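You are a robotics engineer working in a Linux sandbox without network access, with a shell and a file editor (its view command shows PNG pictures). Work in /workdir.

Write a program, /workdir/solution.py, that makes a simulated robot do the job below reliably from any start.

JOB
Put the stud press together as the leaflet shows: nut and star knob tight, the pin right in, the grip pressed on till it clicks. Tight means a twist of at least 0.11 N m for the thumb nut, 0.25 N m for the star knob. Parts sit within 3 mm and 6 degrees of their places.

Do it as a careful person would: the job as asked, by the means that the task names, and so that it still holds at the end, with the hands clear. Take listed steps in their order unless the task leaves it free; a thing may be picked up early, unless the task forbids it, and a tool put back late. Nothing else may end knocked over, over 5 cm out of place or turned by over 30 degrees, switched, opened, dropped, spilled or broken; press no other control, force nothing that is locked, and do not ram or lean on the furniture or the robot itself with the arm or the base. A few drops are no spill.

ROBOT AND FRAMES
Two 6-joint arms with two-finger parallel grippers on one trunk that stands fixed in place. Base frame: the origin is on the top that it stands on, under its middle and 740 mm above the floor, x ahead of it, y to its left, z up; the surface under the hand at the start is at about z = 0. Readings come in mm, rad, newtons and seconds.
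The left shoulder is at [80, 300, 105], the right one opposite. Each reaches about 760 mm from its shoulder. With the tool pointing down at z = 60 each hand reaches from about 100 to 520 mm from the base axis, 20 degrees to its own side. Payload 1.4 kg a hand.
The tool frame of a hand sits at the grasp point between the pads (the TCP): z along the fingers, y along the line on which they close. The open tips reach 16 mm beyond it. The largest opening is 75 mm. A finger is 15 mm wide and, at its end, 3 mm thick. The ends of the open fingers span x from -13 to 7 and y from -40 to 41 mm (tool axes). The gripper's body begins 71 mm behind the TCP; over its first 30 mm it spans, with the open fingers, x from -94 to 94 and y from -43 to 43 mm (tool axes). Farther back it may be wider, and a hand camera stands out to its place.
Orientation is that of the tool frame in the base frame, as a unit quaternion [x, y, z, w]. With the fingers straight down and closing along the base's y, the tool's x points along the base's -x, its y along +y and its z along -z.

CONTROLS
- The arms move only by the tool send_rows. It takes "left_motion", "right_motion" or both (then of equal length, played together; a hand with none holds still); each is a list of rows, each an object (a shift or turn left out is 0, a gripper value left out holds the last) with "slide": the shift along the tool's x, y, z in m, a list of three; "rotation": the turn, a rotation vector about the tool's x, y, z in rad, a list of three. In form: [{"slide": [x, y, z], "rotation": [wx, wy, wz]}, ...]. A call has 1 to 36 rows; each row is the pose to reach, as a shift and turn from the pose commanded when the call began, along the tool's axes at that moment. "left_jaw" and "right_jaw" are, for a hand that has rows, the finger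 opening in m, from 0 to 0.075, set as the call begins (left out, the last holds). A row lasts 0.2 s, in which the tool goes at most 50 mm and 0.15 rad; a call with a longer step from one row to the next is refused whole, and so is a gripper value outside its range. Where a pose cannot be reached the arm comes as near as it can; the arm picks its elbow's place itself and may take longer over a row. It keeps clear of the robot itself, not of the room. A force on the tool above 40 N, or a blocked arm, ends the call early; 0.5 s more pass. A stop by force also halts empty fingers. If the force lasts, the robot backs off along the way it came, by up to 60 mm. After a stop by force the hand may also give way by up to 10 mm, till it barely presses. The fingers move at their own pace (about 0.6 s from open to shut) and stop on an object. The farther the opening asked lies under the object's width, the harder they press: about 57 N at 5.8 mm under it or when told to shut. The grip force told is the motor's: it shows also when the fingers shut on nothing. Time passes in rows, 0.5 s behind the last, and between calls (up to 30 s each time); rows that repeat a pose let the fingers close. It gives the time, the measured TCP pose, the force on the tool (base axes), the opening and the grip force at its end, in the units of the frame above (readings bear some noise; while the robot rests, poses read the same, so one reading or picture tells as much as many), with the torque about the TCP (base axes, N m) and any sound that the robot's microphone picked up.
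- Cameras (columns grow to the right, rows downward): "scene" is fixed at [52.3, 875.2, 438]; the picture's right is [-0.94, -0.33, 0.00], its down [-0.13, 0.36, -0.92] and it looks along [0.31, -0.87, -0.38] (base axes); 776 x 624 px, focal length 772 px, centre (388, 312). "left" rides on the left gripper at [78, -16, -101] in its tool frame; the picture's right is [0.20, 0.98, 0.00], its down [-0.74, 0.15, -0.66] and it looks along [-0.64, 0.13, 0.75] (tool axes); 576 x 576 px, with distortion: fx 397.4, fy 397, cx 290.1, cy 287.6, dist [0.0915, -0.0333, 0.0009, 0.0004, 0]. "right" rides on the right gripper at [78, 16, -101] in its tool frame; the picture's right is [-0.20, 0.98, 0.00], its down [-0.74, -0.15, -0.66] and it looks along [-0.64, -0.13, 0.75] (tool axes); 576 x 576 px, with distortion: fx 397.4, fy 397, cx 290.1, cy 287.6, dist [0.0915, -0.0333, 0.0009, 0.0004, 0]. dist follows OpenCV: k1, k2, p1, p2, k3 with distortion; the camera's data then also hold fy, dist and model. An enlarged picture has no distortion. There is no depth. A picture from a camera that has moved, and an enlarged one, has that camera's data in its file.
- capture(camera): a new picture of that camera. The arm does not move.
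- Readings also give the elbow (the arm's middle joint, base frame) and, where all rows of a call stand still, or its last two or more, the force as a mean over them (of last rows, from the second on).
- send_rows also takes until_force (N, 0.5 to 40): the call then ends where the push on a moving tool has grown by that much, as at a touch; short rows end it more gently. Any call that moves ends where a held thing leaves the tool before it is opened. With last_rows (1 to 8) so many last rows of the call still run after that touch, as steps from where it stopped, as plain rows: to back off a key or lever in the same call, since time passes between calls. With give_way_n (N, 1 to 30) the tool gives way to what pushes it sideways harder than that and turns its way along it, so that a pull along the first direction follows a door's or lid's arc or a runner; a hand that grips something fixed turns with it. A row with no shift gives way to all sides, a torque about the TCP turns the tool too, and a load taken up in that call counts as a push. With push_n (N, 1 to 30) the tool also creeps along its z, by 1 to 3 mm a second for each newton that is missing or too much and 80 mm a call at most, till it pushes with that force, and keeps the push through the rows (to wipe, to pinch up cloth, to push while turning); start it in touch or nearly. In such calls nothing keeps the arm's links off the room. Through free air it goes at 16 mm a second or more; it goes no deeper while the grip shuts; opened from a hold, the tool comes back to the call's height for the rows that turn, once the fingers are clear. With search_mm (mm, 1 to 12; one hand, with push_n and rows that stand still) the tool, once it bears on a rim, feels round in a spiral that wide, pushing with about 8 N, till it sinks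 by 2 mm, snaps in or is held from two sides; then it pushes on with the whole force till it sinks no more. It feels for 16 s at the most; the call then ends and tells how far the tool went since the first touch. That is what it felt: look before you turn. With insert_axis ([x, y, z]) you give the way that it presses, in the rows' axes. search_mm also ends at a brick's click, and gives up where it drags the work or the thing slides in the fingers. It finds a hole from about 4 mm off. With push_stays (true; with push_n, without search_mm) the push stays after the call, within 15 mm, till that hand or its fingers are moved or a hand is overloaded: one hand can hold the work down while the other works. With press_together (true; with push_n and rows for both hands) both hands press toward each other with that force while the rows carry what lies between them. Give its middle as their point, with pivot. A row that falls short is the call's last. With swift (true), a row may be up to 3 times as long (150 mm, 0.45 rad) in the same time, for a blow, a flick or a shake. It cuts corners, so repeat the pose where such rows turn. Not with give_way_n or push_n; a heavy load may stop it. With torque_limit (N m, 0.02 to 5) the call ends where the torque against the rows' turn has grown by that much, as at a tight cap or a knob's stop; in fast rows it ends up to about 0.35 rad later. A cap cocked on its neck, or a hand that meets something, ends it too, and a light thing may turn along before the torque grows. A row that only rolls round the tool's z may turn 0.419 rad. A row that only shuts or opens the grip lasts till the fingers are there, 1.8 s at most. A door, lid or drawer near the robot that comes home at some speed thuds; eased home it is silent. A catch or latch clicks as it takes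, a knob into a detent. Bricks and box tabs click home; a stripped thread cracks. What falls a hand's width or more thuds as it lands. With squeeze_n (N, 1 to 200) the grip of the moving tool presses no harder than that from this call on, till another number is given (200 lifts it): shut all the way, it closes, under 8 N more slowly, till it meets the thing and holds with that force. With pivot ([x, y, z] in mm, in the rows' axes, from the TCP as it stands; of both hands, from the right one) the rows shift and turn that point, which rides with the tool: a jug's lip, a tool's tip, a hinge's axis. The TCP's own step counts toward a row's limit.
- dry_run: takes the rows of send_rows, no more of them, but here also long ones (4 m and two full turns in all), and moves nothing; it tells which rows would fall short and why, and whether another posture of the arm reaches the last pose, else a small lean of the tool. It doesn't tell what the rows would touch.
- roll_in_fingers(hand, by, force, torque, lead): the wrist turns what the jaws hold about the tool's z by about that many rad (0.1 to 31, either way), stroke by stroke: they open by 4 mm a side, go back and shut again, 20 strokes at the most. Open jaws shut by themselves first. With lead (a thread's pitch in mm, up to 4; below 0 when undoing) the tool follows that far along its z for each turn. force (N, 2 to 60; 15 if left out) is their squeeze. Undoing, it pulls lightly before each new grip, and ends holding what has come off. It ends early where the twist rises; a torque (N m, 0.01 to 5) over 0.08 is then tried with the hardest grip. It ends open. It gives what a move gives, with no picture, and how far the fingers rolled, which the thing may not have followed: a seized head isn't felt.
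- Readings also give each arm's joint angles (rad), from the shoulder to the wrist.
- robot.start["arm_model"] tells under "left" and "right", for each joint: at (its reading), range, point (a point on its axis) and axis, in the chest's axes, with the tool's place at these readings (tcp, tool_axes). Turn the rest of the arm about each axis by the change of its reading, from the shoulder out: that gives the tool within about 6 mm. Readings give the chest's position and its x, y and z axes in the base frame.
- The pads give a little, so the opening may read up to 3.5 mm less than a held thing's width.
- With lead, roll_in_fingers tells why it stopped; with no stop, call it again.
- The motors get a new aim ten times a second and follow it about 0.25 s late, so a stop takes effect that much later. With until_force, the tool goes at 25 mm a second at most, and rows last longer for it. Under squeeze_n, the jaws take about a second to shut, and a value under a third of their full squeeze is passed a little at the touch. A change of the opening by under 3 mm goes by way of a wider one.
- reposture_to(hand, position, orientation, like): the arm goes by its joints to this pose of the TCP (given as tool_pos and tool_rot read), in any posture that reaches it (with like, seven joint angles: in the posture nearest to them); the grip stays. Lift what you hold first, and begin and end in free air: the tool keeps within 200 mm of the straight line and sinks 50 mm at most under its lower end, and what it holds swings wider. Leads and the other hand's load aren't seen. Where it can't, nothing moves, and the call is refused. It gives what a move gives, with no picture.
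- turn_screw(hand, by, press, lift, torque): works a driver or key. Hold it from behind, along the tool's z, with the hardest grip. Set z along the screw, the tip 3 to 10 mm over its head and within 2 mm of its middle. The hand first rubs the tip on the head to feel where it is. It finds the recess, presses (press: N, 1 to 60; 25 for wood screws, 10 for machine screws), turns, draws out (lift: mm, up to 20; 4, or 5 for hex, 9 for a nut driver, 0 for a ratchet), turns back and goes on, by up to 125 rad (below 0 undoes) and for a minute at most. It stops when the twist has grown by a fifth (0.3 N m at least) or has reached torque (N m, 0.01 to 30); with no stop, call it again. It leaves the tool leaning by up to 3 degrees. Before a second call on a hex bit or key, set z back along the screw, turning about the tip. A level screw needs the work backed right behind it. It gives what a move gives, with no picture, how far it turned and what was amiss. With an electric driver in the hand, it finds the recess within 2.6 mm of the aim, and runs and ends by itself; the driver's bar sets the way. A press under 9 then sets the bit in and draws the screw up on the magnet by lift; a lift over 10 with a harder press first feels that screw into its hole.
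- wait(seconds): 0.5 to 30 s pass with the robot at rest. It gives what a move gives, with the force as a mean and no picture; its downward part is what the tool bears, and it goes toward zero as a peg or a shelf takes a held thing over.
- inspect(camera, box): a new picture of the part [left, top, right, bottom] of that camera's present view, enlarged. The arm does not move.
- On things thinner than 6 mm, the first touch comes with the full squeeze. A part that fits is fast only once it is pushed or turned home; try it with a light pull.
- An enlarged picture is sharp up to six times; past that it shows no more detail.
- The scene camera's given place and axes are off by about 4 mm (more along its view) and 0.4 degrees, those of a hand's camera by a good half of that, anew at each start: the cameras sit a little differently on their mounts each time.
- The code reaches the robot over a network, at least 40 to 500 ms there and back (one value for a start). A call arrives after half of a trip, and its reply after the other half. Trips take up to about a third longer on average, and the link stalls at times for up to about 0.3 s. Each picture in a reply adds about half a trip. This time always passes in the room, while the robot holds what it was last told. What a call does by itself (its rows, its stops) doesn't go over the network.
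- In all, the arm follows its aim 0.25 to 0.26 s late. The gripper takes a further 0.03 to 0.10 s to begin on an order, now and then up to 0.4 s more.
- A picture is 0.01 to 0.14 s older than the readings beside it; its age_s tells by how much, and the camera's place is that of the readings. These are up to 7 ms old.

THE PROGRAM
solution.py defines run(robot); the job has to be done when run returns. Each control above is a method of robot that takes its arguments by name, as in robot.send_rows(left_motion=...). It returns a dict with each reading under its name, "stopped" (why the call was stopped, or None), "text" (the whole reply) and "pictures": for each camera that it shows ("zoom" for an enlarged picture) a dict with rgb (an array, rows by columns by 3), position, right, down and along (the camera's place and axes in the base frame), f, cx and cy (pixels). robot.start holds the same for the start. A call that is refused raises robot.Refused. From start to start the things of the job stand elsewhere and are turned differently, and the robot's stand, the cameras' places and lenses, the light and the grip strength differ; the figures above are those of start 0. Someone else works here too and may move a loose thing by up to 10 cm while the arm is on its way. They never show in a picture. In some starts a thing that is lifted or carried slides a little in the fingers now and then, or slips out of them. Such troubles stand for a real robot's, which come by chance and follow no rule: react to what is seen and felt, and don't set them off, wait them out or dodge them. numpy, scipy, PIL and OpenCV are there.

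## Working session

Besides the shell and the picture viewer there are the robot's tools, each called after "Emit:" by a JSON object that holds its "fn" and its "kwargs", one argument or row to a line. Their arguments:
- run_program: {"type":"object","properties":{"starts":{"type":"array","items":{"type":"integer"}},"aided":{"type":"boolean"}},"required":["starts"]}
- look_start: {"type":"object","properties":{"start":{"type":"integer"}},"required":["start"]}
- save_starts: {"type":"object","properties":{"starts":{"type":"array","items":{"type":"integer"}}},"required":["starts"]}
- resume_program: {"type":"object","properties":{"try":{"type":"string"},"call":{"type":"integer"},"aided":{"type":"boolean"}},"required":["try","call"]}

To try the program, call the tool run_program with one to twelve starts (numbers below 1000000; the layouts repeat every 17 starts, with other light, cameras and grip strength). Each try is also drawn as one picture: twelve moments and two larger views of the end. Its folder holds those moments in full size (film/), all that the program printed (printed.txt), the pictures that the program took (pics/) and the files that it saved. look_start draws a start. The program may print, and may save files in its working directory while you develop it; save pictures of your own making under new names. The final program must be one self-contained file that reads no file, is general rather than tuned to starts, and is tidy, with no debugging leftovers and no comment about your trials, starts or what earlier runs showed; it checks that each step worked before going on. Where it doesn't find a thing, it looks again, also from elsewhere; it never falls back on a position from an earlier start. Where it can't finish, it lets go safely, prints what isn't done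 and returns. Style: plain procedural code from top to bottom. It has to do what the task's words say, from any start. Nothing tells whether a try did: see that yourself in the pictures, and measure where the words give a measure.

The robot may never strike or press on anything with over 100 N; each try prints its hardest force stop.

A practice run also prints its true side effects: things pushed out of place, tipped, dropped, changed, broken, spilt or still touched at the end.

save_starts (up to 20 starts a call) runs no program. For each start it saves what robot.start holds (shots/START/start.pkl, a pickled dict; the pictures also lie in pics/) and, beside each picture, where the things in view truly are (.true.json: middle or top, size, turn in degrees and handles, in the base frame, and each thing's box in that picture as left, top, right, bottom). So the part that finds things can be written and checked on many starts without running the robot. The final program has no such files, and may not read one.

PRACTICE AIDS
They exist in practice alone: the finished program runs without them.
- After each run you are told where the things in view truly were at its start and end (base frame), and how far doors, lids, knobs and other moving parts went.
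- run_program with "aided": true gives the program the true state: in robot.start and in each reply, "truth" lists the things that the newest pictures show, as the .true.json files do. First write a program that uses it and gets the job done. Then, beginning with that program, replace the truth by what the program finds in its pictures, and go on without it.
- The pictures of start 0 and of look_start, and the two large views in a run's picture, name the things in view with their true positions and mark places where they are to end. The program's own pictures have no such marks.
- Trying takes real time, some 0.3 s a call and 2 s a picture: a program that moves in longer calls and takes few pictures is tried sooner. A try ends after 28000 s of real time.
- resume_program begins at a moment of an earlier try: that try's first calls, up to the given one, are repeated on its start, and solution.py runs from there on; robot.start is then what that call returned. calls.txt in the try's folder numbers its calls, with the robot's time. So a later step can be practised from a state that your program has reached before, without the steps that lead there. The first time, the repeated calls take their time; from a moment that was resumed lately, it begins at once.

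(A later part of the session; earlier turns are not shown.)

```bash
cd /workdir && cat src/13_assembling.py src/14_job.py; cat w/devlog.py
```

```text
# ---------------------------------------------------------------- fitting parts

GENTLE = 27.0


def anchor(cell, view, host):
    """Corrects a view's pose so that a fixed piece of the press lies in the picture where it is known to be."""
    axes, sights = view.pose[:3, :3], [(view, view.screens + screens_for(cell, host) + held_screens(cell))]
    found = fit_shape(host.shape, host.pose, sights, block_diag(axes * [1, 1, 0.1], 0.01 * DEG * axes), (3.0, 1.5, 0.7))
    match, length = edge_match(host.shape, found, sights)
    log('   anchor', view.camera, match, length, (found - host.pose)[:3, 3])  #DEV
    if match > 0.25 and length > 40:
        view.pose = host.pose @ inverse(found) @ view.pose
    return view


def agree_with(cell, views, host):
    """Makes views agree with a part's host. The lever has play in its fork, so it is measured anew instead."""
    if host.name != "lever":
        return [anchor(cell, view, host) for view in views]
    sights = [(view, screens + held_screens(cell)) for view, screens in sights_of(cell, host, views)]
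    match, place = refit(host, sights, loose(0.3, 1.2, 0.2, 0.5))
    log('   lever', match, difference(place, host.pose) / [1, 1, 1, DEG, DEG, DEG])  #DEV
    if match > 0.25:
        host.pose = place
    return views


def seat_views(cell, thing, arms, middle, reach=42.0):
    """Enlarged pictures round a point of the press from these hands, made to agree with the part's host."""
    host = cell.things[STEPS[thing.name].host]
    reach *= 2 if host.name == "lever" else 1
    return agree_with(cell, [look(cell, arm, middle + reach * np.r_[np.eye(3), -np.eye(3)]) for arm in arms], host)


def post_watcher(cell, arm, thing):
    """Brings the other hand's camera to watch from the side as a held part is fitted. Gives the arms that can look."""
    step, watcher, (seat, way) = STEPS[thing.name], cell.arms[OTHER[arm.name]], seat_of(cell, thing)
    if watcher.stays:
        return [arm, watcher]
    mouth = seat[:3, 3] + way * (0 if thing.name == "lever" else step.depth)
    own = unit(np.cross(way, np.cross(camera_pose(arm, arm.joints)[:3, 3] - mouth, way)))
    points = mouth + np.outer(np.linspace(8, HOVER + 14, 40), way) + RANDOM.uniform(-7, 7, (40, 3))
    angles = np.linspace(*stroke_ends(cell, arm, thing), 6) if step.twist else np.zeros(1)
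    tools = seat @ turn(Z, angles) @ inverse(arm.grasp)
    arm.booked = list(joints_for(arm, np.r_[tools, tools[:1] @ pose(-BACK * Z)]))
    posted = go_and_see(cell, watcher, points, screens_for(cell, thing), lambda ways: 2 * (ways @ own) ** 2 + 2 * abs(ways @ way - 0.3))
    arm.booked = []
    return [arm, watcher] if posted else [arm]


def tool_at(cell, arm, out, aside=0.0):
    """The tool's pose with the held part so far out from its place."""
    seat, way = seat_of(cell, arm.holds)
    return shifted(seat, way * out + aside) @ inverse(arm.grasp)


def line_up(cell, arm, lookers, out, within, free):
    """Runs the held part up to so far out from its place till the cameras see it come there, but for the free direction."""
    for attempt in range(7):
        trace(cell, arm, joints_for(arm, tool_at(cell, arm, out)) + arm.run_up)
        measure_grasp(cell, arm, seat_views(cell, arm.holds, lookers, arm.holds.pose[:3, 3]))
        miss = difference(tool_at(cell, arm, out) @ arm.grasp, arm.holds.pose)
        log('   line', miss / [1, 1, 1, DEG, DEG, DEG])  #DEV
        correct(arm, tool_at(cell, arm, out), 0.7 if attempt else 1.0)
        if attempt and norm(np.cross(miss[:3], free)) < within and norm(miss[:3]) < 2 and norm(miss[3:]) < 1.5 * DEG:
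            break


def feel_round(cell, arm, goal, way, push):
    """Leads the soft arm round in a widening spiral, so that a part that bears on a rim slips into the hole."""
    across = unit(np.cross(way, RANDOM.normal(size=3)))
    shifts = rot(np.outer(np.arange(30) * 0.7, way)) @ across * np.r_[np.linspace(1.5, 5 + push, 27), 3, 1.5, 0][:, None]
    trace(cell, arm, joints_for(arm, shifted(goal, shifts)), -push * way)


def feed_in(cell, arm, lookers, mouth):
    """Tries the held part in a mouth so far out from its place and, if it enters, feeds it on, pushing where it sticks.

    Gives how far it is still out.
    """
    thing, step, (seat, way) = arm.holds, STEPS[arm.holds.name], seat_of(cell, arm.holds)
    trace(cell, arm, joints_for(arm, tool_at(cell, arm, max(mouth - 4.5, -1.0))) + arm.run_up)
    pushes = [push for push in (0, 0, 1.5, 3, 6, 9, 13, 18, 24, 30) if push <= step.push]
    before, stuck = mouth, 0
    while True:
        if thing.name == "lever":
            measure_grasp(cell, arm, seat_views(cell, thing, lookers, thing.pose[:3, 3]))
        out = off_seat(cell, thing)[0]
        log('   feed', pushes[stuck], out, difference(thing.pose, seat) / [1, 1, 1, DEG, DEG, DEG], arm.force)  #DEV
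        stuck = max(stuck - 2, 0) if out < before - 2.3 else stuck + 1
        home = out < (step.caught if step.twist else 0.8) and (cell.clicked or thing.name != "grip")
        if home or stuck >= (len(pushes) if out < mouth - 2.3 else 1 if mouth in (0, 100) else 3):
            return out
        goal, before = tool_at(cell, arm, max(out - (4 if stuck else 8), -2.0)), min(out, before)
        if stuck and pushes[stuck] < 5:
            feel_round(cell, arm, goal, way, pushes[stuck])
        else:
            slide(cell, arm, goal, 2.5, push=-pushes[stuck] * way)


def insert(cell, arm, tool):
    """Carries the held part to the press and puts it into its place. Gives the arms whose cameras see it."""
    thing, step = arm.holds, STEPS[arm.holds.name]
    thing.spin = inverse(cell.things[step.host].pose @ step.seat) @ tool @ arm.grasp
    hover = tool_at(cell, arm, step.depth + HOVER)
    park(cell, cell.arms[OTHER[arm.name]])
    travel(cell, arm, joints_for(arm, hover))
    settle(cell, arm, hover, 2.0)
    lookers = post_watcher(cell, arm, thing)
    measure_grasp(cell, arm, [look(cell, each, outline_of(thing)) for each in lookers])
    snapshot(cell, 'hover ' + thing.name)  #DEV
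    mouth, way = step.depth, seat_of(cell, thing)[1]
    for _ in range(6):
        arm.run_up = run_up(arm, tool_at(cell, arm, mouth), way)
        line_up(cell, arm, lookers, mouth + 3.5, 0.8, way)
        out = feed_in(cell, arm, lookers, mouth)
        if out < step.caught:
            return lookers
        mouth = out + 0.5 if 12 < out < mouth - 6 else mouth
    raise Trouble(f"the {thing.name} would not go in")


def inspect_seat(cell, thing, lookers):
    """Measures a part that was let go on the press. Tells whether it is there."""
    middle, reach = outline_of(thing).mean(axis=0), max(42.0, thing.shape.radius)
    sights = sights_of(cell, thing, seat_views(cell, thing, lookers, middle, reach))
    thing.pose = max(spun(thing, thing.pose), key=lambda guess: edge_match(
        thing.shape, fit_shape(thing.shape, guess, sights, loose(1, 8, 1, 0.5)), sights))
    match, thing.pose = refit(thing, sights, loose(2, 3 if len(thing.turns) == 1 else 12, 2, 1))
    log('  seated', thing.name, 'match', match, np.array(off_seat(cell, thing)) / [1, 1, DEG], difference(thing.pose, seat_of(cell, thing)[0]) / [1, 1, 1, DEG, DEG, DEG])  #DEV
    show(cell, 'seated', sights, thing, thing.pose)  #DEV
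    return match > 0.3


def sits(cell, thing, within=None):
    """Whether a part is in line with its place and right in it, or no farther out than this."""
    out, beside, askew = off_seat(cell, thing)
    return -2.5 < out < (within or min(STEPS[thing.name].caught + 0.3, 2.4)) and beside < 2.4 and askew < 5.5 * DEG


def stroke_gap(thing):
    return 2 * norm(thing.shape.corners[:, :2]).max() + LEAVE - 1


def stroke_ends(cell, arm, thing):
    """The angles between which the hand has room to turn a part on its thread."""
    angles, space = np.arange(-120, 121, 4) * DEG, surroundings(cell, arm, [thing.name], alone=True)
    joints = joints_for(arm, seat_of(cell, thing)[0] @ turn(Z, angles) @ inverse(arm.grasp))
    ease = np.minimum(50 * joint_room(joints) - 2, clearance(cell, space, arm, joints, stroke_gap(thing)))
    stretches = ndimage.label(ease >= min(ease[24:31].min(), 1.0))[0]
    low, high = angles[stretches == stretches[30]][[0, -1]]
    return low, min(high, low + 144 * DEG)


def screw_on(cell, arm, lookers):
    """Turns the held part down its thread stroke by stroke, till the wrist has twice felt it tight.

    The fingers squeeze only so hard that they slip before the thread comes to harm.
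    """
    thing, step, (seat, way) = arm.holds, STEPS[arm.holds.name], seat_of(cell, arm.holds)
    (low, high), grasp = stroke_ends(cell, arm, thing), shifted(arm.grasp, -Y * arm.grasp[1, 3])
    log('  strokes', low / DEG, high / DEG)  #DEV

    def sweep(start, end, waits, **options):
        angles = np.r_[[start] * waits, np.linspace(start, end, int(abs(end - start) / 0.13) + 2)]
        return trace(cell, arm, joints_for(arm, shifted(seat, way * max(out, 0)) @ turn(Z, angles) @ inverse(grasp)), **options)

    arm.holds, out, squeeze, twists = None, off_seat(cell, thing)[0], GENTLE, []
    advance, turned, tight = step.pitch * (high - low) / (2 * np.pi), 0.0, 0
    for stroke in range(int((step.depth + 6) / advance)):
        stopped = sweep(high if stroke else 0.0, low, 0, push=-way * 3 * (out > step.caught - 2.5), torque_limit=1.2 * step.twist)
        twists.append((arm.torque + np.cross((arm.tool - seat)[:3, 3], arm.force) / 1000) @ way)
        tight += stopped or twists[-1] - np.clip(np.median(twists), -0.03, 0.08) > step.twist
        out, turned = out - advance, turned + high - low
        log('   turn', stroke, out, 'twist', twists[-1], arm.force, arm.gap, arm.squeeze, (unchain(inverse(arm.foot) @ arm.aim) - arm.motors) / DEG)  #DEV
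        sweep(low, high, 3, jaw=stroke_gap(thing))
        if tight == 2 or turned > (6 if out < 3 else 12):
            thing.pose = shifted(thing.pose, way * (max(out, 0) - off_seat(cell, thing)[0]))
            if not (inspect_seat(cell, thing, lookers) and sits(cell, thing, step.depth)):
                raise Trouble(f"the {thing.name} is not on its thread")
            if tight == 2 and sits(cell, thing):
                return
            if off_seat(cell, thing)[0] > out + 0.6 * step.pitch and sits(cell, thing):
                squeeze *= 1.3
            out, turned, tight = off_seat(cell, thing)[0], 0.0, tight * sits(cell, thing)
        jaws(cell, arm, 0, min(squeeze, 200))
        if not -8 < arm.gap - arm.width < 5:
            raise Trouble(f"the {thing.name} is not on its thread")
    raise Trouble(f"the {thing.name} would not come tight")


def push_home(cell, thing):
    """Presses on a part's end with the shut fingertips."""
    way, out = seat_of(cell, thing)[1], off_seat(cell, thing)[0]
    axes = Rotation.random(4000, RANDOM).as_matrix()
    axes = axes[axes[:, :, 2] @ way < -0.4]
    tools = pose(apply(seat_of(cell, thing)[0], Z * thing.shape.corners[:, 2].max()), axes) @ pose([-1.5, 0, -16])
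    costs = [handling_costs(cell, arm, surroundings(cell, arm, [thing.name], alone=True), tools, 0.0, (out + HOVER) * way)
             + 3 * angle_between(axes[:, :, 2], -way) for arm in cell.arms.values()]
    if not np.isfinite(np.min(costs)):
        raise Trouble(f"the {thing.name} cannot be reached")
    side, k = divmod(np.argmin(costs), len(tools))
    arm, tool = cell.arms[HANDS[side]], tools[k]
    park(cell, cell.arms[OTHER[arm.name]])
    travel(cell, arm, joints_for(arm, shifted(tool, (out + HOVER) * way)), 1.0)
    settle(cell, arm, shifted(tool, (out + 7) * way), 1.0)
    slide(cell, arm, shifted(tool, (out - 2) * way), 2.0)
    for push in (0.5, 1.0):
        slide(cell, arm, tool, 2.0, push=-way * push * STEPS[thing.name].push)
        log('   push', difference(arm.tool, tool)[:3], arm.force)  #DEV
    slide(cell, arm, shifted(tool, (out + HOVER) * way))


def press_in(cell, thing, within):
    """Presses a part that is on its way in till it is seen to be right in and, if it is the grip, has clicked."""
    for attempt in range(4):
        middle, host = outline_of(thing).mean(axis=0), cell.things[STEPS[thing.name].host]
        outline = np.r_[middle + 50 * np.eye(3), middle - 50 * np.eye(3), outline_of(host)[:8 * (host.name == "lever")]]
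        views = look_round(cell, sample_points(thing, thing.pose), outline, 2, screens_for(cell, thing))
        sights = sights_of(cell, thing, agree_with(cell, views, host))
        match, thing.pose = refit(thing, sights, loose(2, 1, 1))
        log('  pressed', match, np.array(off_seat(cell, thing)) / [1, 1, DEG], cell.clicked)  #DEV
        show(cell, 'seated', sights, thing, thing.pose)  #DEV
        if match < 0.3:
            raise Trouble(f"the {thing.name} is not where it was put")
        if sits(cell, thing, within) and (cell.clicked if thing.name == "grip" else attempt):
            return
        push_home(cell, thing)
        thing.pose = seat_of(cell, thing)[0]
    raise Trouble(f"the {thing.name} would not go right in")


def take_in_place(cell, thing):
    """Takes hold of a part that is already on its thread. Gives the arm."""
    out, way = off_seat(cell, thing)[0], seat_of(cell, thing)[1]
    arm, costs, tools = min(((arm, *seat_options(cell, arm, thing, thing.grasps)) for arm in cell.arms.values()),
                            key=lambda option: option[1].min())
    grasp, spin = np.unravel_index(costs.argmin(), costs.shape)
    arm.grasp, arm.width = thing.grasps.poses[grasp], thing.grasps.widths[grasp]
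    thing.spin = thing.spin @ inverse(seat_of(cell, thing)[0]) @ tools[grasp, spin] @ arm.grasp
    tool = shifted(tools[grasp, spin], way * max(out, 0))
    park(cell, cell.arms[OTHER[arm.name]])
    travel(cell, arm, joints_for(arm, tool @ pose(-BACK * Z)), stroke_gap(thing))
    settle(cell, arm, tool @ pose(-BACK * Z), 1.5)
    settle(cell, arm, tool, 1.0, 3)
    jaws(cell, arm, 0, GENTLE)
    arm.holds, thing.pose = thing, arm.tool @ arm.grasp
    return arm


def in_place(cell, thing, within=None):
    """Whether a part that no hand holds is already on the press, as after it has slipped into its place."""
    if holder_of(cell, thing):
        return False
    locate(cell, thing)
    return sits(cell, thing, within)


def leave_in_place(cell, arm, thing, lookers):
    back_off(cell, arm, max(arm.gap, arm.width + LEAVE))
    if not (inspect_seat(cell, thing, lookers) and sits(cell, thing)):
        raise Trouble(f"the {thing.name} does not sit right")


def fit_part(cell, thing):
    """Fetches a part, puts it in its place and makes sure that it sits there."""
    if not in_place(cell, thing):
        arm, tool = fetch(cell, thing)
        snapshot(cell, 'held ' + thing.name)  #DEV
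        leave_in_place(cell, arm, thing, insert(cell, arm, tool))
    thing.fitted = True


def fit_threaded(cell, thing):
    """Fetches the nut or the knob, sets it on its stud and screws it tight."""
    if in_place(cell, thing, STEPS[thing.name].depth + 2):
        arm = take_in_place(cell, thing)
        lookers = post_watcher(cell, arm, thing)
    else:
        arm, tool = fetch(cell, thing)
        snapshot(cell, 'held ' + thing.name)  #DEV
        lookers = insert(cell, arm, tool)
    screw_on(cell, arm, lookers)
    leave_in_place(cell, arm, thing, lookers)
    if thing.name == "knob":
        remeasure(cell, cell.things["head"], loose(1, 2, 0.2, 0.1))
    thing.fitted = True


def remeasure(cell, thing, spread):
    """Measures a fitted part from several sides, as others are to go onto it."""
    thing.pose = seat_of(cell, thing)[0]
    views = look_round(cell, sample_points(thing, thing.pose), outline_of(thing), 3, screens_for(cell, thing))
    views = [anchor(cell, view, cell.things[STEPS[thing.name].host]) for view in views]
    match, place = refit(thing, sights_of(cell, thing, views), spread)
    log('  again', thing.name, match, difference(place, seat_of(cell, thing)[0]) / [1, 1, 1, DEG, DEG, DEG])  #DEV
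    show(cell, 'seated', sights_of(cell, thing, views), thing, place)  #DEV
    if match > 0.3:
        thing.pose = place


def reserve_room(cell):
    """Chooses a posture for the hand with the pin that leaves the hand with the lever a good one too."""
    (left, right), lever, pin = cell.arms.values(), cell.things["lever"], cell.things["pin"]
    left.reserved, options = [], [(np.inf, [])]
    costs, tools = seat_options(cell, right, lever, lever.grasps)
    for k in np.argsort(costs[:, 0])[:40:5]:
        right.reserved = [joints_for(right, tools[k, 0])]
        pin_costs, pin_tools = seat_options(cell, left, pin, pin.grasps)
        tool = pin_tools.reshape(-1, 4, 4)[pin_costs.argmin()]
        options.append((costs[k, 0] + pin_costs.min(), joints_for(left, shifted(tool, np.outer([0, 45], seat_of(cell, pin)[1])))))
    log('  reserve', [round(float(option[0]), 1) for option in options])  #DEV
    left.reserved, right.reserved = min(options, key=lambda option: option[0])[1], []


def fit_lever(cell, lever):
    """The lever would tip out of its fork, so the right hand goes on holding it there; the left has the pin ready."""
    (left, right), pin = cell.arms.values(), cell.things["pin"]
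    if not holder_of(cell, lever):
        if not left.holds:
            locate(cell, pin)
            if lying_options(cell, left, pin, pin.grasps, pin.pose[None], lift_for(cell, pin))[0].min() > 4:
                fetch(cell, pin)
        if left.holds:
            set_aside(cell, left)
        reserve_room(cell)
    right.reserved = [joints_for(right, fetch(cell, lever)[1])]
    snapshot(cell, 'held lever')  #DEV
    fetch(cell, pin)
    snapshot(cell, 'held both')  #DEV
    lookers = insert(cell, *fetch(cell, lever))
    line_up(cell, right, lookers, 0.0, 0.5, seat_of(cell, pin)[1])
    right.stays = lever.fitted = True


def fit_pin(cell, pin):
    """Puts the pin through fork and lever, lets go of both, and presses the pin right in."""
    left, right = cell.arms.values()
    if right.holds and not in_place(cell, pin, 12.0):
        insert(cell, *fetch(cell, pin))
        back_off(cell, left, left.width + LEAVE)
    if right.holds:
        back_off(cell, right, right.width + SPARE)
    left.reserved = right.reserved = []
    snapshot(cell, 'pin in')  #DEV
    press_in(cell, pin, 1.2)
    remeasure(cell, cell.things["lever"], loose(0.5, 2))
    pin.fitted = True


def fit_grip(cell, grip):
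    """Slides the grip onto the lever and presses it on till it clicks."""
    if not in_place(cell, grip, 25.0):
        arm, tool = fetch(cell, grip)
        snapshot(cell, 'held grip')  #DEV
        cell.clicked = False
        insert(cell, arm, tool)
        back_off(cell, arm, arm.width + LEAVE)
    press_in(cell, grip, 2.5)
    grip.fitted = True
# ---------------------------------------------------------------- the job

PATIENCE = 7


def new_cell(robot):
    """All that is known of the robot and the bench."""
    start, shapes = robot.start, {**hand_shapes(), **press_shapes()}
    cell = Record(robot=robot, arms={hand: new_arm(start, hand) for hand in HANDS}, shapes=shapes, bench={},
                  lenses={hand: new_view(start["pictures"][hand], hand) for hand in HANDS},
                  things={name: new_thing(shapes, name) for name in THINGS}, clutter=np.zeros((1, 3)),
                  walls=np.array([(0, -1, 0, -500.0)]), clicked=False)
    take_readings(cell, start)
    return cell


def unfold(cell):
    """Lifts the hands from where they start."""
    for arm in cell.arms.values():
        swing(cell, arm, np.array([0, -0.2, 1.26, 1.6, 0, 0]), jaw=4)
        swing(cell, arm, PARK)


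def get_bearings(cell, base):
    """Calibrates the arms, finds the things and measures the press's base."""
    views = survey(cell)
    if not calibrate(cell, views):
        raise Trouble("the pictures of the bench do not agree")
    for view in views:
        arm = cell.arms[view.camera]
        view.screens = hand_pieces(cell, arm, true_chain(arm, view.joints)[0], view.gap)[:3]
    take_readings(cell, cell.robot.wait(seconds=0.5))
    keep(cell, 'survey', views)  #DEV
    search(cell, views)
    locate(cell, base)
    base.fitted = True


def clear_up(cell, empty_hands):
    """Gets the arms back into free air after trouble and, if need be, puts down what they hold."""
    take_readings(cell, cell.robot.wait(seconds=0.5))
    pin = cell.things["pin"]
    for arm in cell.arms.values():
        if empty_hands and arm.stays:
            if pin.pose is not None and not holder_of(cell, pin) and sits(cell, pin, 20):
                back_off(cell, arm, arm.width + SPARE)
            else:
                arm.stays = arm.holds.fitted = False
        retreat(cell, arm)
    for arm in cell.arms.values():
        if empty_hands and arm.holds:
            set_aside(cell, arm)


def attempt(cell, action, *arguments, tries=1):
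    """Tells whether an action went through without trouble in so many tries."""
    for _ in range(tries):
        try:
            action(cell, *arguments)
            return True
        except (Trouble, cell.robot.Refused) as trouble:
            print("Trouble:", trouble)
            log('TROUBLE', trouble)  #DEV
    return False


def run(robot):
    cell = resumed(robot)  #DEV
    if not cell:  #DEV
        cell = new_cell(Counted(robot))  #DEV
        attempt(cell, unfold, tries=2)  #DEV
    #FINAL cell = new_cell(robot)
    #FINAL attempt(cell, unfold, tries=2)
    actions = {"base": get_bearings, "nut": fit_threaded, "knob": fit_threaded, "lever": fit_lever, "pin": fit_pin}
    order = [cell.things[name] for name in ("base", *STEPS)]
    while (thing := next((thing for thing in order if not thing.fitted), None)) and thing.failures < PATIENCE:
        if thing.name not in PLAN: break  #DEV
        snapshot(cell, 'before ' + thing.name)  #DEV
        if not attempt(cell, actions.get(thing.name, fit_part), thing):
            thing.failures += 1
            attempt(cell, clear_up, thing.failures % 2 == 0, tries=3)
    attempt(cell, clear_up, True, tries=3)
    for arm in cell.arms.values():
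        attempt(cell, park, arm, tries=3)
    missing = [STEPS[name].title for name in STEPS if not cell.things[name].fitted]
    print("Not done: " + ", ".join(missing) + "." if missing else "The press is put together.")
import os as _os, time as _time, pickle as _pickle
np.set_printoptions(precision=2, suppress=True, linewidth=220)
_LOG = open('log.txt', 'w') if '/runs/' in _os.getcwd() else None
_T0 = _time.time()
def log(*a):
    a = [f'{x:.2f}' if isinstance(x, (float, np.floating)) else x for x in a]
    print(f'[{_time.time()-_T0:.0f}]', *a, file=_LOG, flush=True)
def overlay(view, items, screens=(), crop=None, size=480, col=(0,255,255)):
    im = view.rgb[..., ::-1].copy(); o=np.zeros(2); k=size/im.shape[0]
    if crop is not None:
        px=project(view,crop); h=np.ptp(px,axis=0).max()/2+10; c=(px.min(0)+px.max(0))/2; o=c-h; k=size/(2*h)
    else: o=o-.5+.5/k
    im=cv2.warpAffine(im,np.array([[k,0,-o[0]*k],[0,k,-o[1]*k]]),(size,size),flags=cv2.INTER_CUBIC)
    im=(255*(im/255)**.75).astype(np.uint8)
    for shape,place in items:
        e,out=seen_edges(view,shape,place,[s for s in list(screens)+list(items) if s[1] is not place])
        for p in np.round((project(view,apply(place,e[:,:3]))-o)*k).astype(int):
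            if 0<=p[0]<size and 0<=p[1]<size: im[p[1]:p[1]+2,p[0]:p[0]+2]=col
    return im[::-1,::-1].copy() if view.camera!='scene' else im
_N=[0]
def show(cell, tag, sights, thing, place):
    if _LOG is None or not sights: return
    _N[0]+=1; ims=[]
    for view,screens in sights:
        items=[(thing.shape,place)]
        if tag in('grasp','seated') and thing.name in STEPS:
            h=cell.things[STEPS[thing.name].host]
            if h.pose is not None: items.append((h.shape,h.pose))
        ims.append(overlay(view,items,screens,size=576))
    cv2.imwrite(f'{_N[0]:03d}_{tag}_{thing.name}.jpg',np.hstack(ims)); log('      pic',_N[0])
    vs=[]
    for v,s in sights:
        w=Record(**v.__dict__); w.shades=w.colours=None; w.rgb=cv2.imencode('.png',v.rgb)[1]
        names={id(x):n for n,x in cell.shapes.items()}; w.screens=[(names[id(a)],b) for a,b in s]; vs.append(w)
    _pickle.dump((thing.name,thing.pose,place,vs),open(f'{_N[0]:03d}.pkl','wb'))
class Counted:
    def __init__(s, robot, n=0): s.r=robot; s.n=n; s.start=robot.start; s.Refused=robot.Refused; s.t=0; s.f=open('replies.txt','w')
    def __getattr__(s, name):
        f=getattr(s.r,name)
        def call(**k):
            s.n+=1; r=f(**k); s.t=r.get('t',s.t)
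            print('#',s.n,name,{a:(len(b) if 'motion' in a else b) for a,b in k.items()},'\n'+r['text'],file=s.f,flush=True)
            for l in r['text'].splitlines():
                if any(w in l.lower() for w in ('sound','heard','click','thud','crack','microphone')): log('SOUND',s.n,l)
            return r
        return call
def keep(cell, tag, views):
    robot,cell.robot=cell.robot,None
    _pickle.dump((cell,views,None,{}),open(f'{tag}.pkl','wb')); cell.robot=robot
def snapshot(cell, tag):
    robot=cell.robot; r=robot.wait(seconds=0.5); cell.robot=None
    _pickle.dump((robot.n,cell),open(f'snap_{robot.n}.pkl','wb')); cell.robot=robot
    open('/workdir/w/snaps.txt','a').write(f"{_os.getcwd()}/snap_{robot.n}.pkl {r['t']} {sum(r['left_tool_pos'])+sum(r['right_tool_pos'])}\n")
    log('SNAP',tag,'call',robot.n,'t',r['t'],'cpu',_time.process_time())
    if tag in HOOKS: HOOKS.pop(tag)(cell)
HOOKS={}
def resumed(robot):
    S=robot.start
    if S['t']<1: return None
    rows=[l.split() for l in open('/workdir/w/snaps.txt')]
    f=min(rows,key=lambda r:abs(float(r[1])-S['t'])+abs(float(r[2])-sum(S['left_tool_pos'])-sum(S['right_tool_pos'])))
    n,cell=_pickle.load(open(f[0],'rb')); log('RESUMED',f,S['t']); cell.robot=Counted(robot,n)
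    for a in cell.arms.values(): a.__dict__.setdefault('bias',np.zeros(6))
    for t in cell.things.values(): t.grasps=possible_grasps(cell.shapes,t.name); t.pairs=None
    take_readings(cell,S)
    for t in cell.things.values():
        t.__dict__.setdefault('handled',False); t.failures=0
    return cell
def record(arm):
    if _LOG: open('rec.txt','a').write(' '.join(map(str,[SIDE[arm.name],int(arm.holds is not None),*unchain(inverse(arm.foot)@arm.aim),*arm.motors,*arm.force,*arm.torque]))+'\n')
```

```bash
cd /workdir && cat src/09_finding.py; ls runs; ls runs/014_start0 | tr '\n' ' '; ls w
```

```text
# ---------------------------------------------------------------- finding things

GRID, SURE = 3.0, 0.65
WORKSPACE = np.array([[-60, -520, 0], [620, 560, 165]])


def colour_map(cell, view):
    """Which of the known colours each pixel has; what the hands hide is unseen."""
    if view.colours is not None:
        return view.colours
    tint = tints(view.rgb, 1.0)
    red, blue = np.moveaxis(tint[..., :2] - cell.bench[view.camera], -1, 0)
    hue, strength = np.arctan2(blue, red) / DEG, np.hypot(red, blue)
    dark = tint[..., 2] < np.median(np.r_[tint[strength < 0.06, 2], 4.7]) - 0.75
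    colours = np.select([(strength < 0.09) & dark, strength < 0.09, abs(hue) > 150, hue > 92, hue > 28,
                         (hue > 0) | (red > 0.62) & (hue > -25), hue > -47], [UNSEEN, BENCH, UNSEEN, BLUE, GREY, RED, WOOD], BRASS)
    size = len(colours) // 8
    rays = sight_lines(view, np.indices((size, size)).T * 8 + 3.5)
    free = unblocked(view, apply(view.pose, 500 * rays), view.screens, -1).reshape(size, size).astype(np.uint8)
    view.colours = colours.astype(np.uint8) * np.kron(cv2.erode(free, np.ones((3, 3))), np.ones((8, 8), np.uint8))
    return view.colours


def count_colours(views, maps, points):
    """For each point, how many views show each colour in its direction."""
    counts = np.zeros((len(points), 7), np.uint8)
    for view, colours in zip(views, maps):
        local = (points - view.pose[:3, 3]) @ view.pose[:3, :3]
        ahead = np.flatnonzero(np.maximum(abs(local[:, 0]), abs(local[:, 1])) < 0.72 * local[:, 2])
        column, row = np.clip(np.rint(project(view, points[ahead])).astype(int), -1, len(colours)).T + 1
        counts[ahead, np.pad(colours, 1)[row, column]] += 1
    return counts


def colour_volume(cell, views, region):
    """For each cell of a region, the share of the views that show each colour there."""
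    maps = [colour_map(cell, view) for view in views]
    plain = [cv2.erode((colours == BENCH).astype(np.uint8), np.ones((11, 11))) for colours in maps]
    size = np.ceil((region[1] - region[0]) / (3 * GRID)).astype(int)
    coarse = region[0] + (np.indices(size).reshape(3, -1).T + 0.5) * 3 * GRID
    doubtful = (count_colours(views, plain, coarse)[:, BENCH] < 4) & count_colours(views, maps, coarse)[:, GREY:].any(axis=1)
    cells = np.argwhere(np.kron(doubtful.reshape(size), np.ones((3, 3, 3), bool)))
    counts = count_colours(views, maps, region[0] + (cells + 0.5) * GRID)
    shares = np.zeros((7, *3 * size), np.float16)
    shares[BENCH] = 1
    shares[:, *cells.T] = counts.T / (counts[:, BENCH:].sum(axis=1) + 1.0)
    return Record(corner=region[0], shares=shares)


def values_at(volume, field, points):
    cells = np.clip((points - volume.corner) / GRID, 0, np.array(field.shape) - 1).astype(int)
    return field[cells[..., 0], cells[..., 1], cells[..., 2]]


def unexplained(things, points, margin):
    """Which points lie farther than the margin from all of these things."""
    free = np.ones(len(points), bool)
    for thing in things:
        free &= distance_to(thing.shape.solids, apply(inverse(thing.pose), points), margin) >= margin
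    return free


def colour_field(cell, volume, thing):
    """High where the volume holds something of the thing's colour that is neither bulky nor another known thing."""
    shares = volume.shares
    doubt = {RED: 5.0, WOOD: 4.0, GREY: 1.5}.get(thing.colour, 1.0)
    field = np.maximum(shares[thing.colour].astype(np.float32) - doubt * shares[BENCH], -0.2)
    if thing.colour == GREY:
        bulky = (shares[BENCH, :, :, 0] < 0.1) & (ndimage.uniform_filter(shares[RED, :, :, 0].astype(float), 15) < 0.55)
        bulky = ndimage.binary_opening(ndimage.binary_closing(bulky, iterations=2), np.ones((19, 19)))
        field[ndimage.binary_dilation(bulky, iterations=4)] *= 0.3
    cells = np.argwhere(field > 0)
    taken = ~unexplained(standing_things(cell, [thing.name]), volume.corner + (cells + 0.5) * GRID, 2.0)
    field[*cells[taken].T] = 0
    return field


def likely_poses(volume, field, thing, lifts, count):
    """The poses in which the thing best fills its colour's field and leaves it empty all round, with their scores."""
    shape = thing.shape

    def score(places, points=250):
        core, halo = [apply(places, cloud[:points]) for cloud in (shape.core, shape.halo)]
        around = np.maximum(values_at(volume, field, halo), 0) * (halo[..., 2] > 0)
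        return values_at(volume, field, core).mean(axis=1) - 0.9 * around.mean(axis=1)

    step, trials = 2 if shape.radius > 35 else 1, []
    for rest in [shifted(rest, Z * lift) for rest in thing.rests for lift in lifts]:
        low, high = np.percentile(apply(rest, shape.core)[:, 2] - volume.corner[2], [10, 95]) // GRID
        layer = field[:, :, int(low):int(high) + 1].max(axis=2, initial=0) > 0.25
        layer = ndimage.maximum_filter(ndimage.minimum_filter(layer, 2), 4)
        spots = volume.corner[:2] + (step * np.argwhere(layer[::step, ::step]) + 0.5) * GRID
        span = 2 * np.pi / (len(thing.turns) if abs(rest[2, 2]) > 0.99 else 1)
        for yaw in np.arange(0, span - 0.01, min(0.35, 9 / shape.radius)):
            places = pose(np.c_[spots, np.zeros(len(spots))]) @ (turn(Z, yaw) @ rest)
            trials.append(places[np.argsort(-score(places, 30))[:max(12, int(100 / span))]])
    trials, found = np.concatenate(trials), []
    trials = trials[np.argsort(-score(trials))]
    while len(trials) and len(found) < count:
        best = trials[0]
        axis = Z if len(thing.turns) > 1 else X
        apart = norm(apply(trials, shape.middle) - apply(best, shape.middle))
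        alike = apart < 6 + 0.15 * shape.radius
        alike &= (angle_between(trials[:, :3, :3] @ axis, best[:3, :3] @ axis) < 0.5) & (trials[:, 2, :3] @ best[2, :3] > 0.95)
        crowded = sum(norm(apply(place, shape.middle) - apply(best, shape.middle)) < shape.radius for _, place in found) > 3
        trials = trials[~alike & ~(crowded & (apart < shape.radius))]
        for scatter in (3.0, 2.0, 1.0):
            steps = RANDOM.normal(size=(80, 6)) * scatter * np.array([1, 1, 0, 0, 0, 1.3 / shape.radius])
            places = np.r_[[best], nudged(best @ pose(shape.middle), steps) @ pose(-shape.middle)]
            best = places[score(places).argmax()]
        found.append((score(best[None])[0], best))
    return found


def sights_of(cell, thing, views):
    """Each view with what may hide the thing in it."""
    others = [(other.shape, other.pose) for other in standing_things(cell, [thing.name])]
    return [(view, view.screens + others) for view in views]


def fit_resting(thing, place, sights, reaches):
    """Fits a thing as lying level and, if that leaves doubt, as lying anyhow. Gives the match and the pose."""
    level = fit_shape(thing.shape, place, sights, loose(4, 8, 0.3, 0.03), reaches)
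    match = edge_match(thing.shape, level, sights)[0]
    if len(thing.rests) > 1 and 0.2 < match < 0.6:
        tilted = fit_shape(thing.shape, level, sights, loose(4, 8), reaches)
        return max((match, level), (edge_match(thing.shape, tilted, sights)[0] - 0.04, tilted), key=lambda pair: pair[0])
    return match, level


def colour_match(cell, thing, place, sights):
    """How much more the pictures show the thing's colour on it than round it."""
    on, around = [0.0], [0.0]
    surface, halo = apply(place, thing.shape.skin[::len(thing.shape.skin) // 150]), apply(place, thing.shape.halo[:200])
    for view, screens in sights:
        behind = halo + 60 * unit(halo - view.pose[:3, 3])
        for found, points in ((on, surface), (around, behind)):
            points = points[unblocked(view, points, [(thing.shape, place), *screens])]
            colours = colour_map(cell, view)[*np.rint(project(view, points)).astype(int).T[::-1]]
            found += list(colours[colours != UNSEEN] == thing.colour)
    return np.mean(on) - np.mean(around)


def judge(cell, thing, place, views, reach):
    """Fits a thing near a guessed pose in the views that show it best. Gives how sure the find is, and the pose."""
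    points = apply(place, thing.shape.skin[::len(thing.shape.skin) // 30])
    worth = [(unblocked(view, points, screens).mean() * view.focal[0] / norm(view.pose[:3, 3] - points[0]), k)
             for k, (view, screens) in enumerate(sights_of(cell, thing, views))]
    sights = sights_of(cell, thing, [views[k] for _, k in sorted(worth)[-6:]])
    match, place = fit_resting(thing, place, sights, (reach, reach / 2, 1.5))
    return match + 0.4 * min(colour_match(cell, thing, place, sights), 0.6), place


def holder_seats(cell, thing):
    """The poses that a part has in the block or on the rest or, once it has been handled, on the press."""
    block, rest, seats = cell.things["block"].pose, cell.things["rest"].pose, []
    if thing.name in ("die", "ram", "pin") and block is not None:
        seats = [block @ pose([x, 0, thing.lift]) for x in ([0] if thing.name == "ram" else [-45, 45])]
    if thing.name == "lever" and rest is not None:
        seats = [rest @ pose([-65, -27.5, 15.7]) @ turn(X, np.pi / 2)]
    if thing.name == "grip" and rest is not None:
        seats = [rest @ pose([-40 * way, 32, 22.3]) @ turn(Y, way * np.pi / 2) for way in (1, -1)]
    if thing.handled and cell.things[STEPS[thing.name].host].fitted:
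        seat, way = seat_of(cell, thing)
        for out in np.arange(0, min(STEPS[thing.name].depth, 33) + 1, 4.0):
            seats += spun(thing, shifted(seat, way * out))
    return seats


def best_find(cell, thing, views, volume, levels):
    """How sure the best find of a thing is, and its pose. Its holder is looked at first, and counts for more."""
    reach = 8.0 if thing.shape.radius > 60 else 4.0
    seated = [judge(cell, thing, seat, views, reach) for seat in holder_seats(cell, thing)
              if unexplained([other for other in standing_things(cell, [thing.name]) if len(other.rests) > 1],
                             apply(seat, thing.shape.core), 0.1).mean() > 0.8]
    finds = [(0.0, None)] + [(sure + 0.15, place) for sure, place in seated]
    if max(sure for sure, _ in finds) < SURE:
        guesses = likely_poses(volume, colour_field(cell, volume, thing), thing, levels, 14)
        for filling, place in sorted(guesses, key=lambda guess: -guess[0]):
            if filling > max(0.08, (0.5 if max(sure for sure, _ in finds) < 0.74 else 0.95) * guesses[0][0]):
                finds.append(judge(cell, thing, place, views, reach))
    log('hunt', thing.name, *[(round(float(r[0]), 2), *apply(r[1], thing.shape.middle).astype(int).tolist(), round(float(r[1][2, 2]), 1)) for r in sorted(finds[1:], key=lambda r: -r[0])[:3]])  #DEV
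    return max(finds, key=lambda find: find[0])


def hunt(cell, views):
    """Looks in the views for the things whose places are not known; sure finds first.

    A part that has been handled may also have fallen onto something.
    """
    volume = colour_volume(cell, views, WORKSPACE)
    for least in (SURE, 0.5):
        for thing in cell.things.values():
            for levels in ({0, thing.lift}, {12, BED, 36, SHOULDER + HEAD_HEIGHT})[:1 + thing.handled]:
                if thing.pose is None:
                    sure, place = best_find(cell, thing, views, volume, levels)
                    thing.pose = place if sure > (least if len(thing.rests) > 1 else 0.5) else None
    return volume


def note_clutter(cell, views, volume):
    """Notes the walls round the bench and, as points, whatever stands on it and is not one of the known things.

    What is bulky is a leaflet on its stand, which leans away from the robot.
    """
    ground = np.stack(np.meshgrid(np.arange(-60, 800, 6), np.arange(-720, 720, 6), [1], indexing="ij"), axis=-1)[:, :, 0]
    bench = count_colours(views, [view.colours for view in views], ground.reshape(-1, 3))[:, BENCH].reshape(ground.shape[:2])
    patches = ndimage.label(ndimage.binary_opening(bench > 1, np.ones((5, 5))))[0]
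    free = ground[patches == 1 + np.bincount(patches.ravel())[1:].argmax()]
    cell.walls = np.array([(*way, -np.max(free @ way)) for way in (X, Y, -Y)])

    unknown = unexplained(standing_things(cell), ground.reshape(-1, 3), 10.0).reshape(bench.shape)
    bulky = ndimage.binary_opening((bench == 0) & unknown & (ground[..., 0] > 300), np.ones((19, 19)))
    stands = np.dstack([bulky & np.roll(bulky, int(0.45 * level), axis=0) for level in range(47)])
    stands = np.argwhere(stands & ~ndimage.binary_erosion(stands)) * 6.0 + ground[0, 0]

    solid = ndimage.binary_opening(volume.shares[BENCH] < 0.08, np.ones((3, 3, 1)))
    cells = np.argwhere(solid)
    solid[*cells[~unexplained(standing_things(cell), volume.corner + (cells + 0.5) * GRID, 22.0)].T] = False
    solid = np.logical_and.accumulate(ndimage.binary_opening(solid, np.ones((5, 5, 1))), axis=2)
    solid[:int((150 - volume.corner[0]) / GRID), :, 8:] = False
    cells = np.argwhere(solid & ~ndimage.binary_erosion(solid, border_value=1))[::2]
    points = np.r_[stands, volume.corner + (cells + 0.5) * GRID, np.zeros((1, 3))]
    cell.clutter = points[(points @ cell.walls[:, :3].T + cell.walls[:, 3] < 0).all(axis=1)]
002_start3
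003_start1
004_start11
004_start5
004_start9
005_start11
006_start0
006_start10
006_start12
006_start2
006_start3
006_start4
006_start6
006_start7
006_start8
007_start0
007_start7
008_start0
009_start0
009_start13
009_start7
009_start8
010_start0
010_start7
011_start0
011_start7
012_start0
013_start0
014_start0
001.pkl 001_close_pin.jpg 002.pkl 002_close_lever.jpg 003.pkl 003_hover_lever.jpg 004.pkl 004_grasp_lever.jpg 005.pkl 005_grasp_lever.jpg 006.pkl 006_hover_lever.jpg 007.pkl 007_grasp_lever.jpg 008.pkl 008_hover_pin.jpg 009.pkl 009_grasp_pin.jpg 010.pkl 010_grasp_lever.jpg 011.pkl 011_grasp_lever.jpg 012.pkl 012_grasp_lever.jpg 013.pkl 013_grasp_lever.jpg 014.pkl 014_grasp_lever.jpg 015.pkl 015_grasp_lever.jpg 016.pkl 016_grasp_lever.jpg 017.pkl 017_grasp_lever.jpg 018.pkl 018_grasp_lever.jpg 019.pkl 019_grasp_lever.jpg 020.pkl 020_grasp_lever.jpg 021.pkl 021_grasp_lever.jpg 022.pkl 022_grasp_lever.jpg 023.pkl 023_grasp_lever.jpg 024.pkl 024_grasp_lever.jpg 025.pkl 025_grasp_pin.jpg 026.pkl 026_grasp_pin.jpg 027.pkl 027_grasp_pin.jpg 028.pkl 028_grasp_pin.jpg 029.pkl 029_grasp_pin.jpg 030.pkl 030_grasp_pin.jpg 031.pkl 031_grasp_pin.jpg 032.pkl 032_grasp_pin.jpg 033.pkl 033_grasp_pin.jpg 034.pkl 034_seated_pin.jpg 035.pkl 035_seated_pin.jpg 036.pkl 036_seated_lever.jpg 037.pkl 037_close_grip.jpg 038.pkl 038_hover_grip.jpg 039.pkl 039_grasp_grip.jpg 040.pkl 040_grasp_grip.jpg 041.pkl 041_grasp_grip.jpg 042.pkl 042_grasp_grip.jpg 043.pkl 043_grasp_grip.jpg 044.pkl 044_grasp_grip.jpg 045.pkl 045_grasp_grip.jpg 046.pkl 046_grasp_grip.jpg 047.pkl 047_grasp_grip.jpg 048.pkl 048_grasp_grip.jpg 049.pkl 049_grasp_grip.jpg 050.pkl 050_grasp_grip.jpg 051.pkl 051_grasp_grip.jpg 052.pkl 052_grasp_grip.jpg 053.pkl 053_grasp_grip.jpg 054.pkl 054_grasp_grip.jpg 055.pkl 055_grasp_grip.jpg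 056.pkl 056_grasp_grip.jpg 057.pkl 057_grasp_grip.jpg 058.pkl 058_grasp_grip.jpg 059.pkl 059_grasp_grip.jpg 060.pkl 060_grasp_grip.jpg 061.pkl 061_grasp_grip.jpg 062.pkl 062_grasp_grip.jpg 063.pkl 063_grasp_grip.jpg 064.pkl 064_grasp_grip.jpg 065.pkl 065_seated_grip.jpg 066.pkl 066_close_grip.jpg 067.pkl 067_hover_grip.jpg 068.pkl 068_grasp_grip.jpg calls.txt film film.png log.txt pics printed.txt rec.txt replies.txt snap_1070.pkl snap_1091.pkl snap_694.pkl snap_744.pkl snap_758.pkl snap_766.pkl snap_857.pkl snap_863.pkl snap_872.pkl snap_877.pkl snap_905.pkl snap_935.pkl snap_952.pkl snap_960.pkl solution.py GT.pkl
L
P11.pkl
SH.pkl
TH.pkl
__pycache__
a1.py
a2.py
a3.py
a4.py
a5.py
a6.py
a7.py
ba.py
ba11.pkl
big.png
c1.py
cell0.pkl
cell10.pkl
cell12.pkl
cell13.pkl
cell2.pkl
cell3.pkl
cell4.pkl
cell6.pkl
cell7.pkl
cell8.pkl
close11.pkl
d_base.png
d_die.png
d_grip.png
d_guide.png
d_head.png
d_knob.png
d_lever.png
d_nut.png
d_pin.png
d_ram.png
d_spring.png
devlog.py
dims.py
e1.py
e2.py
e3.py
ed.py
exp1.py
exp_close.py
exp_survey.py
f1.py
g1.py
g2.py
g3.py
id.py
id2.py
kin.py
leaf.png
leaflet_keep.png
lib.py
m.png
m2.png
mk.py
mk1.log
mk2.log
mock.py
mont.py
o1.txt
o2.txt
off.py
p1.py
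p2.py
plan.py
q1.py
q2.py
q3.py
q4.py
r1.py
rd.py
rect.py
reg.py
s1.py
s2.py
s3.py
snaps.txt
src_bak1
sv.py
t.py
v0.png
v1.py
v10.png
v12.png
v2.png
v3.png
v4.png
v6.png
v7.png
v8.png
```

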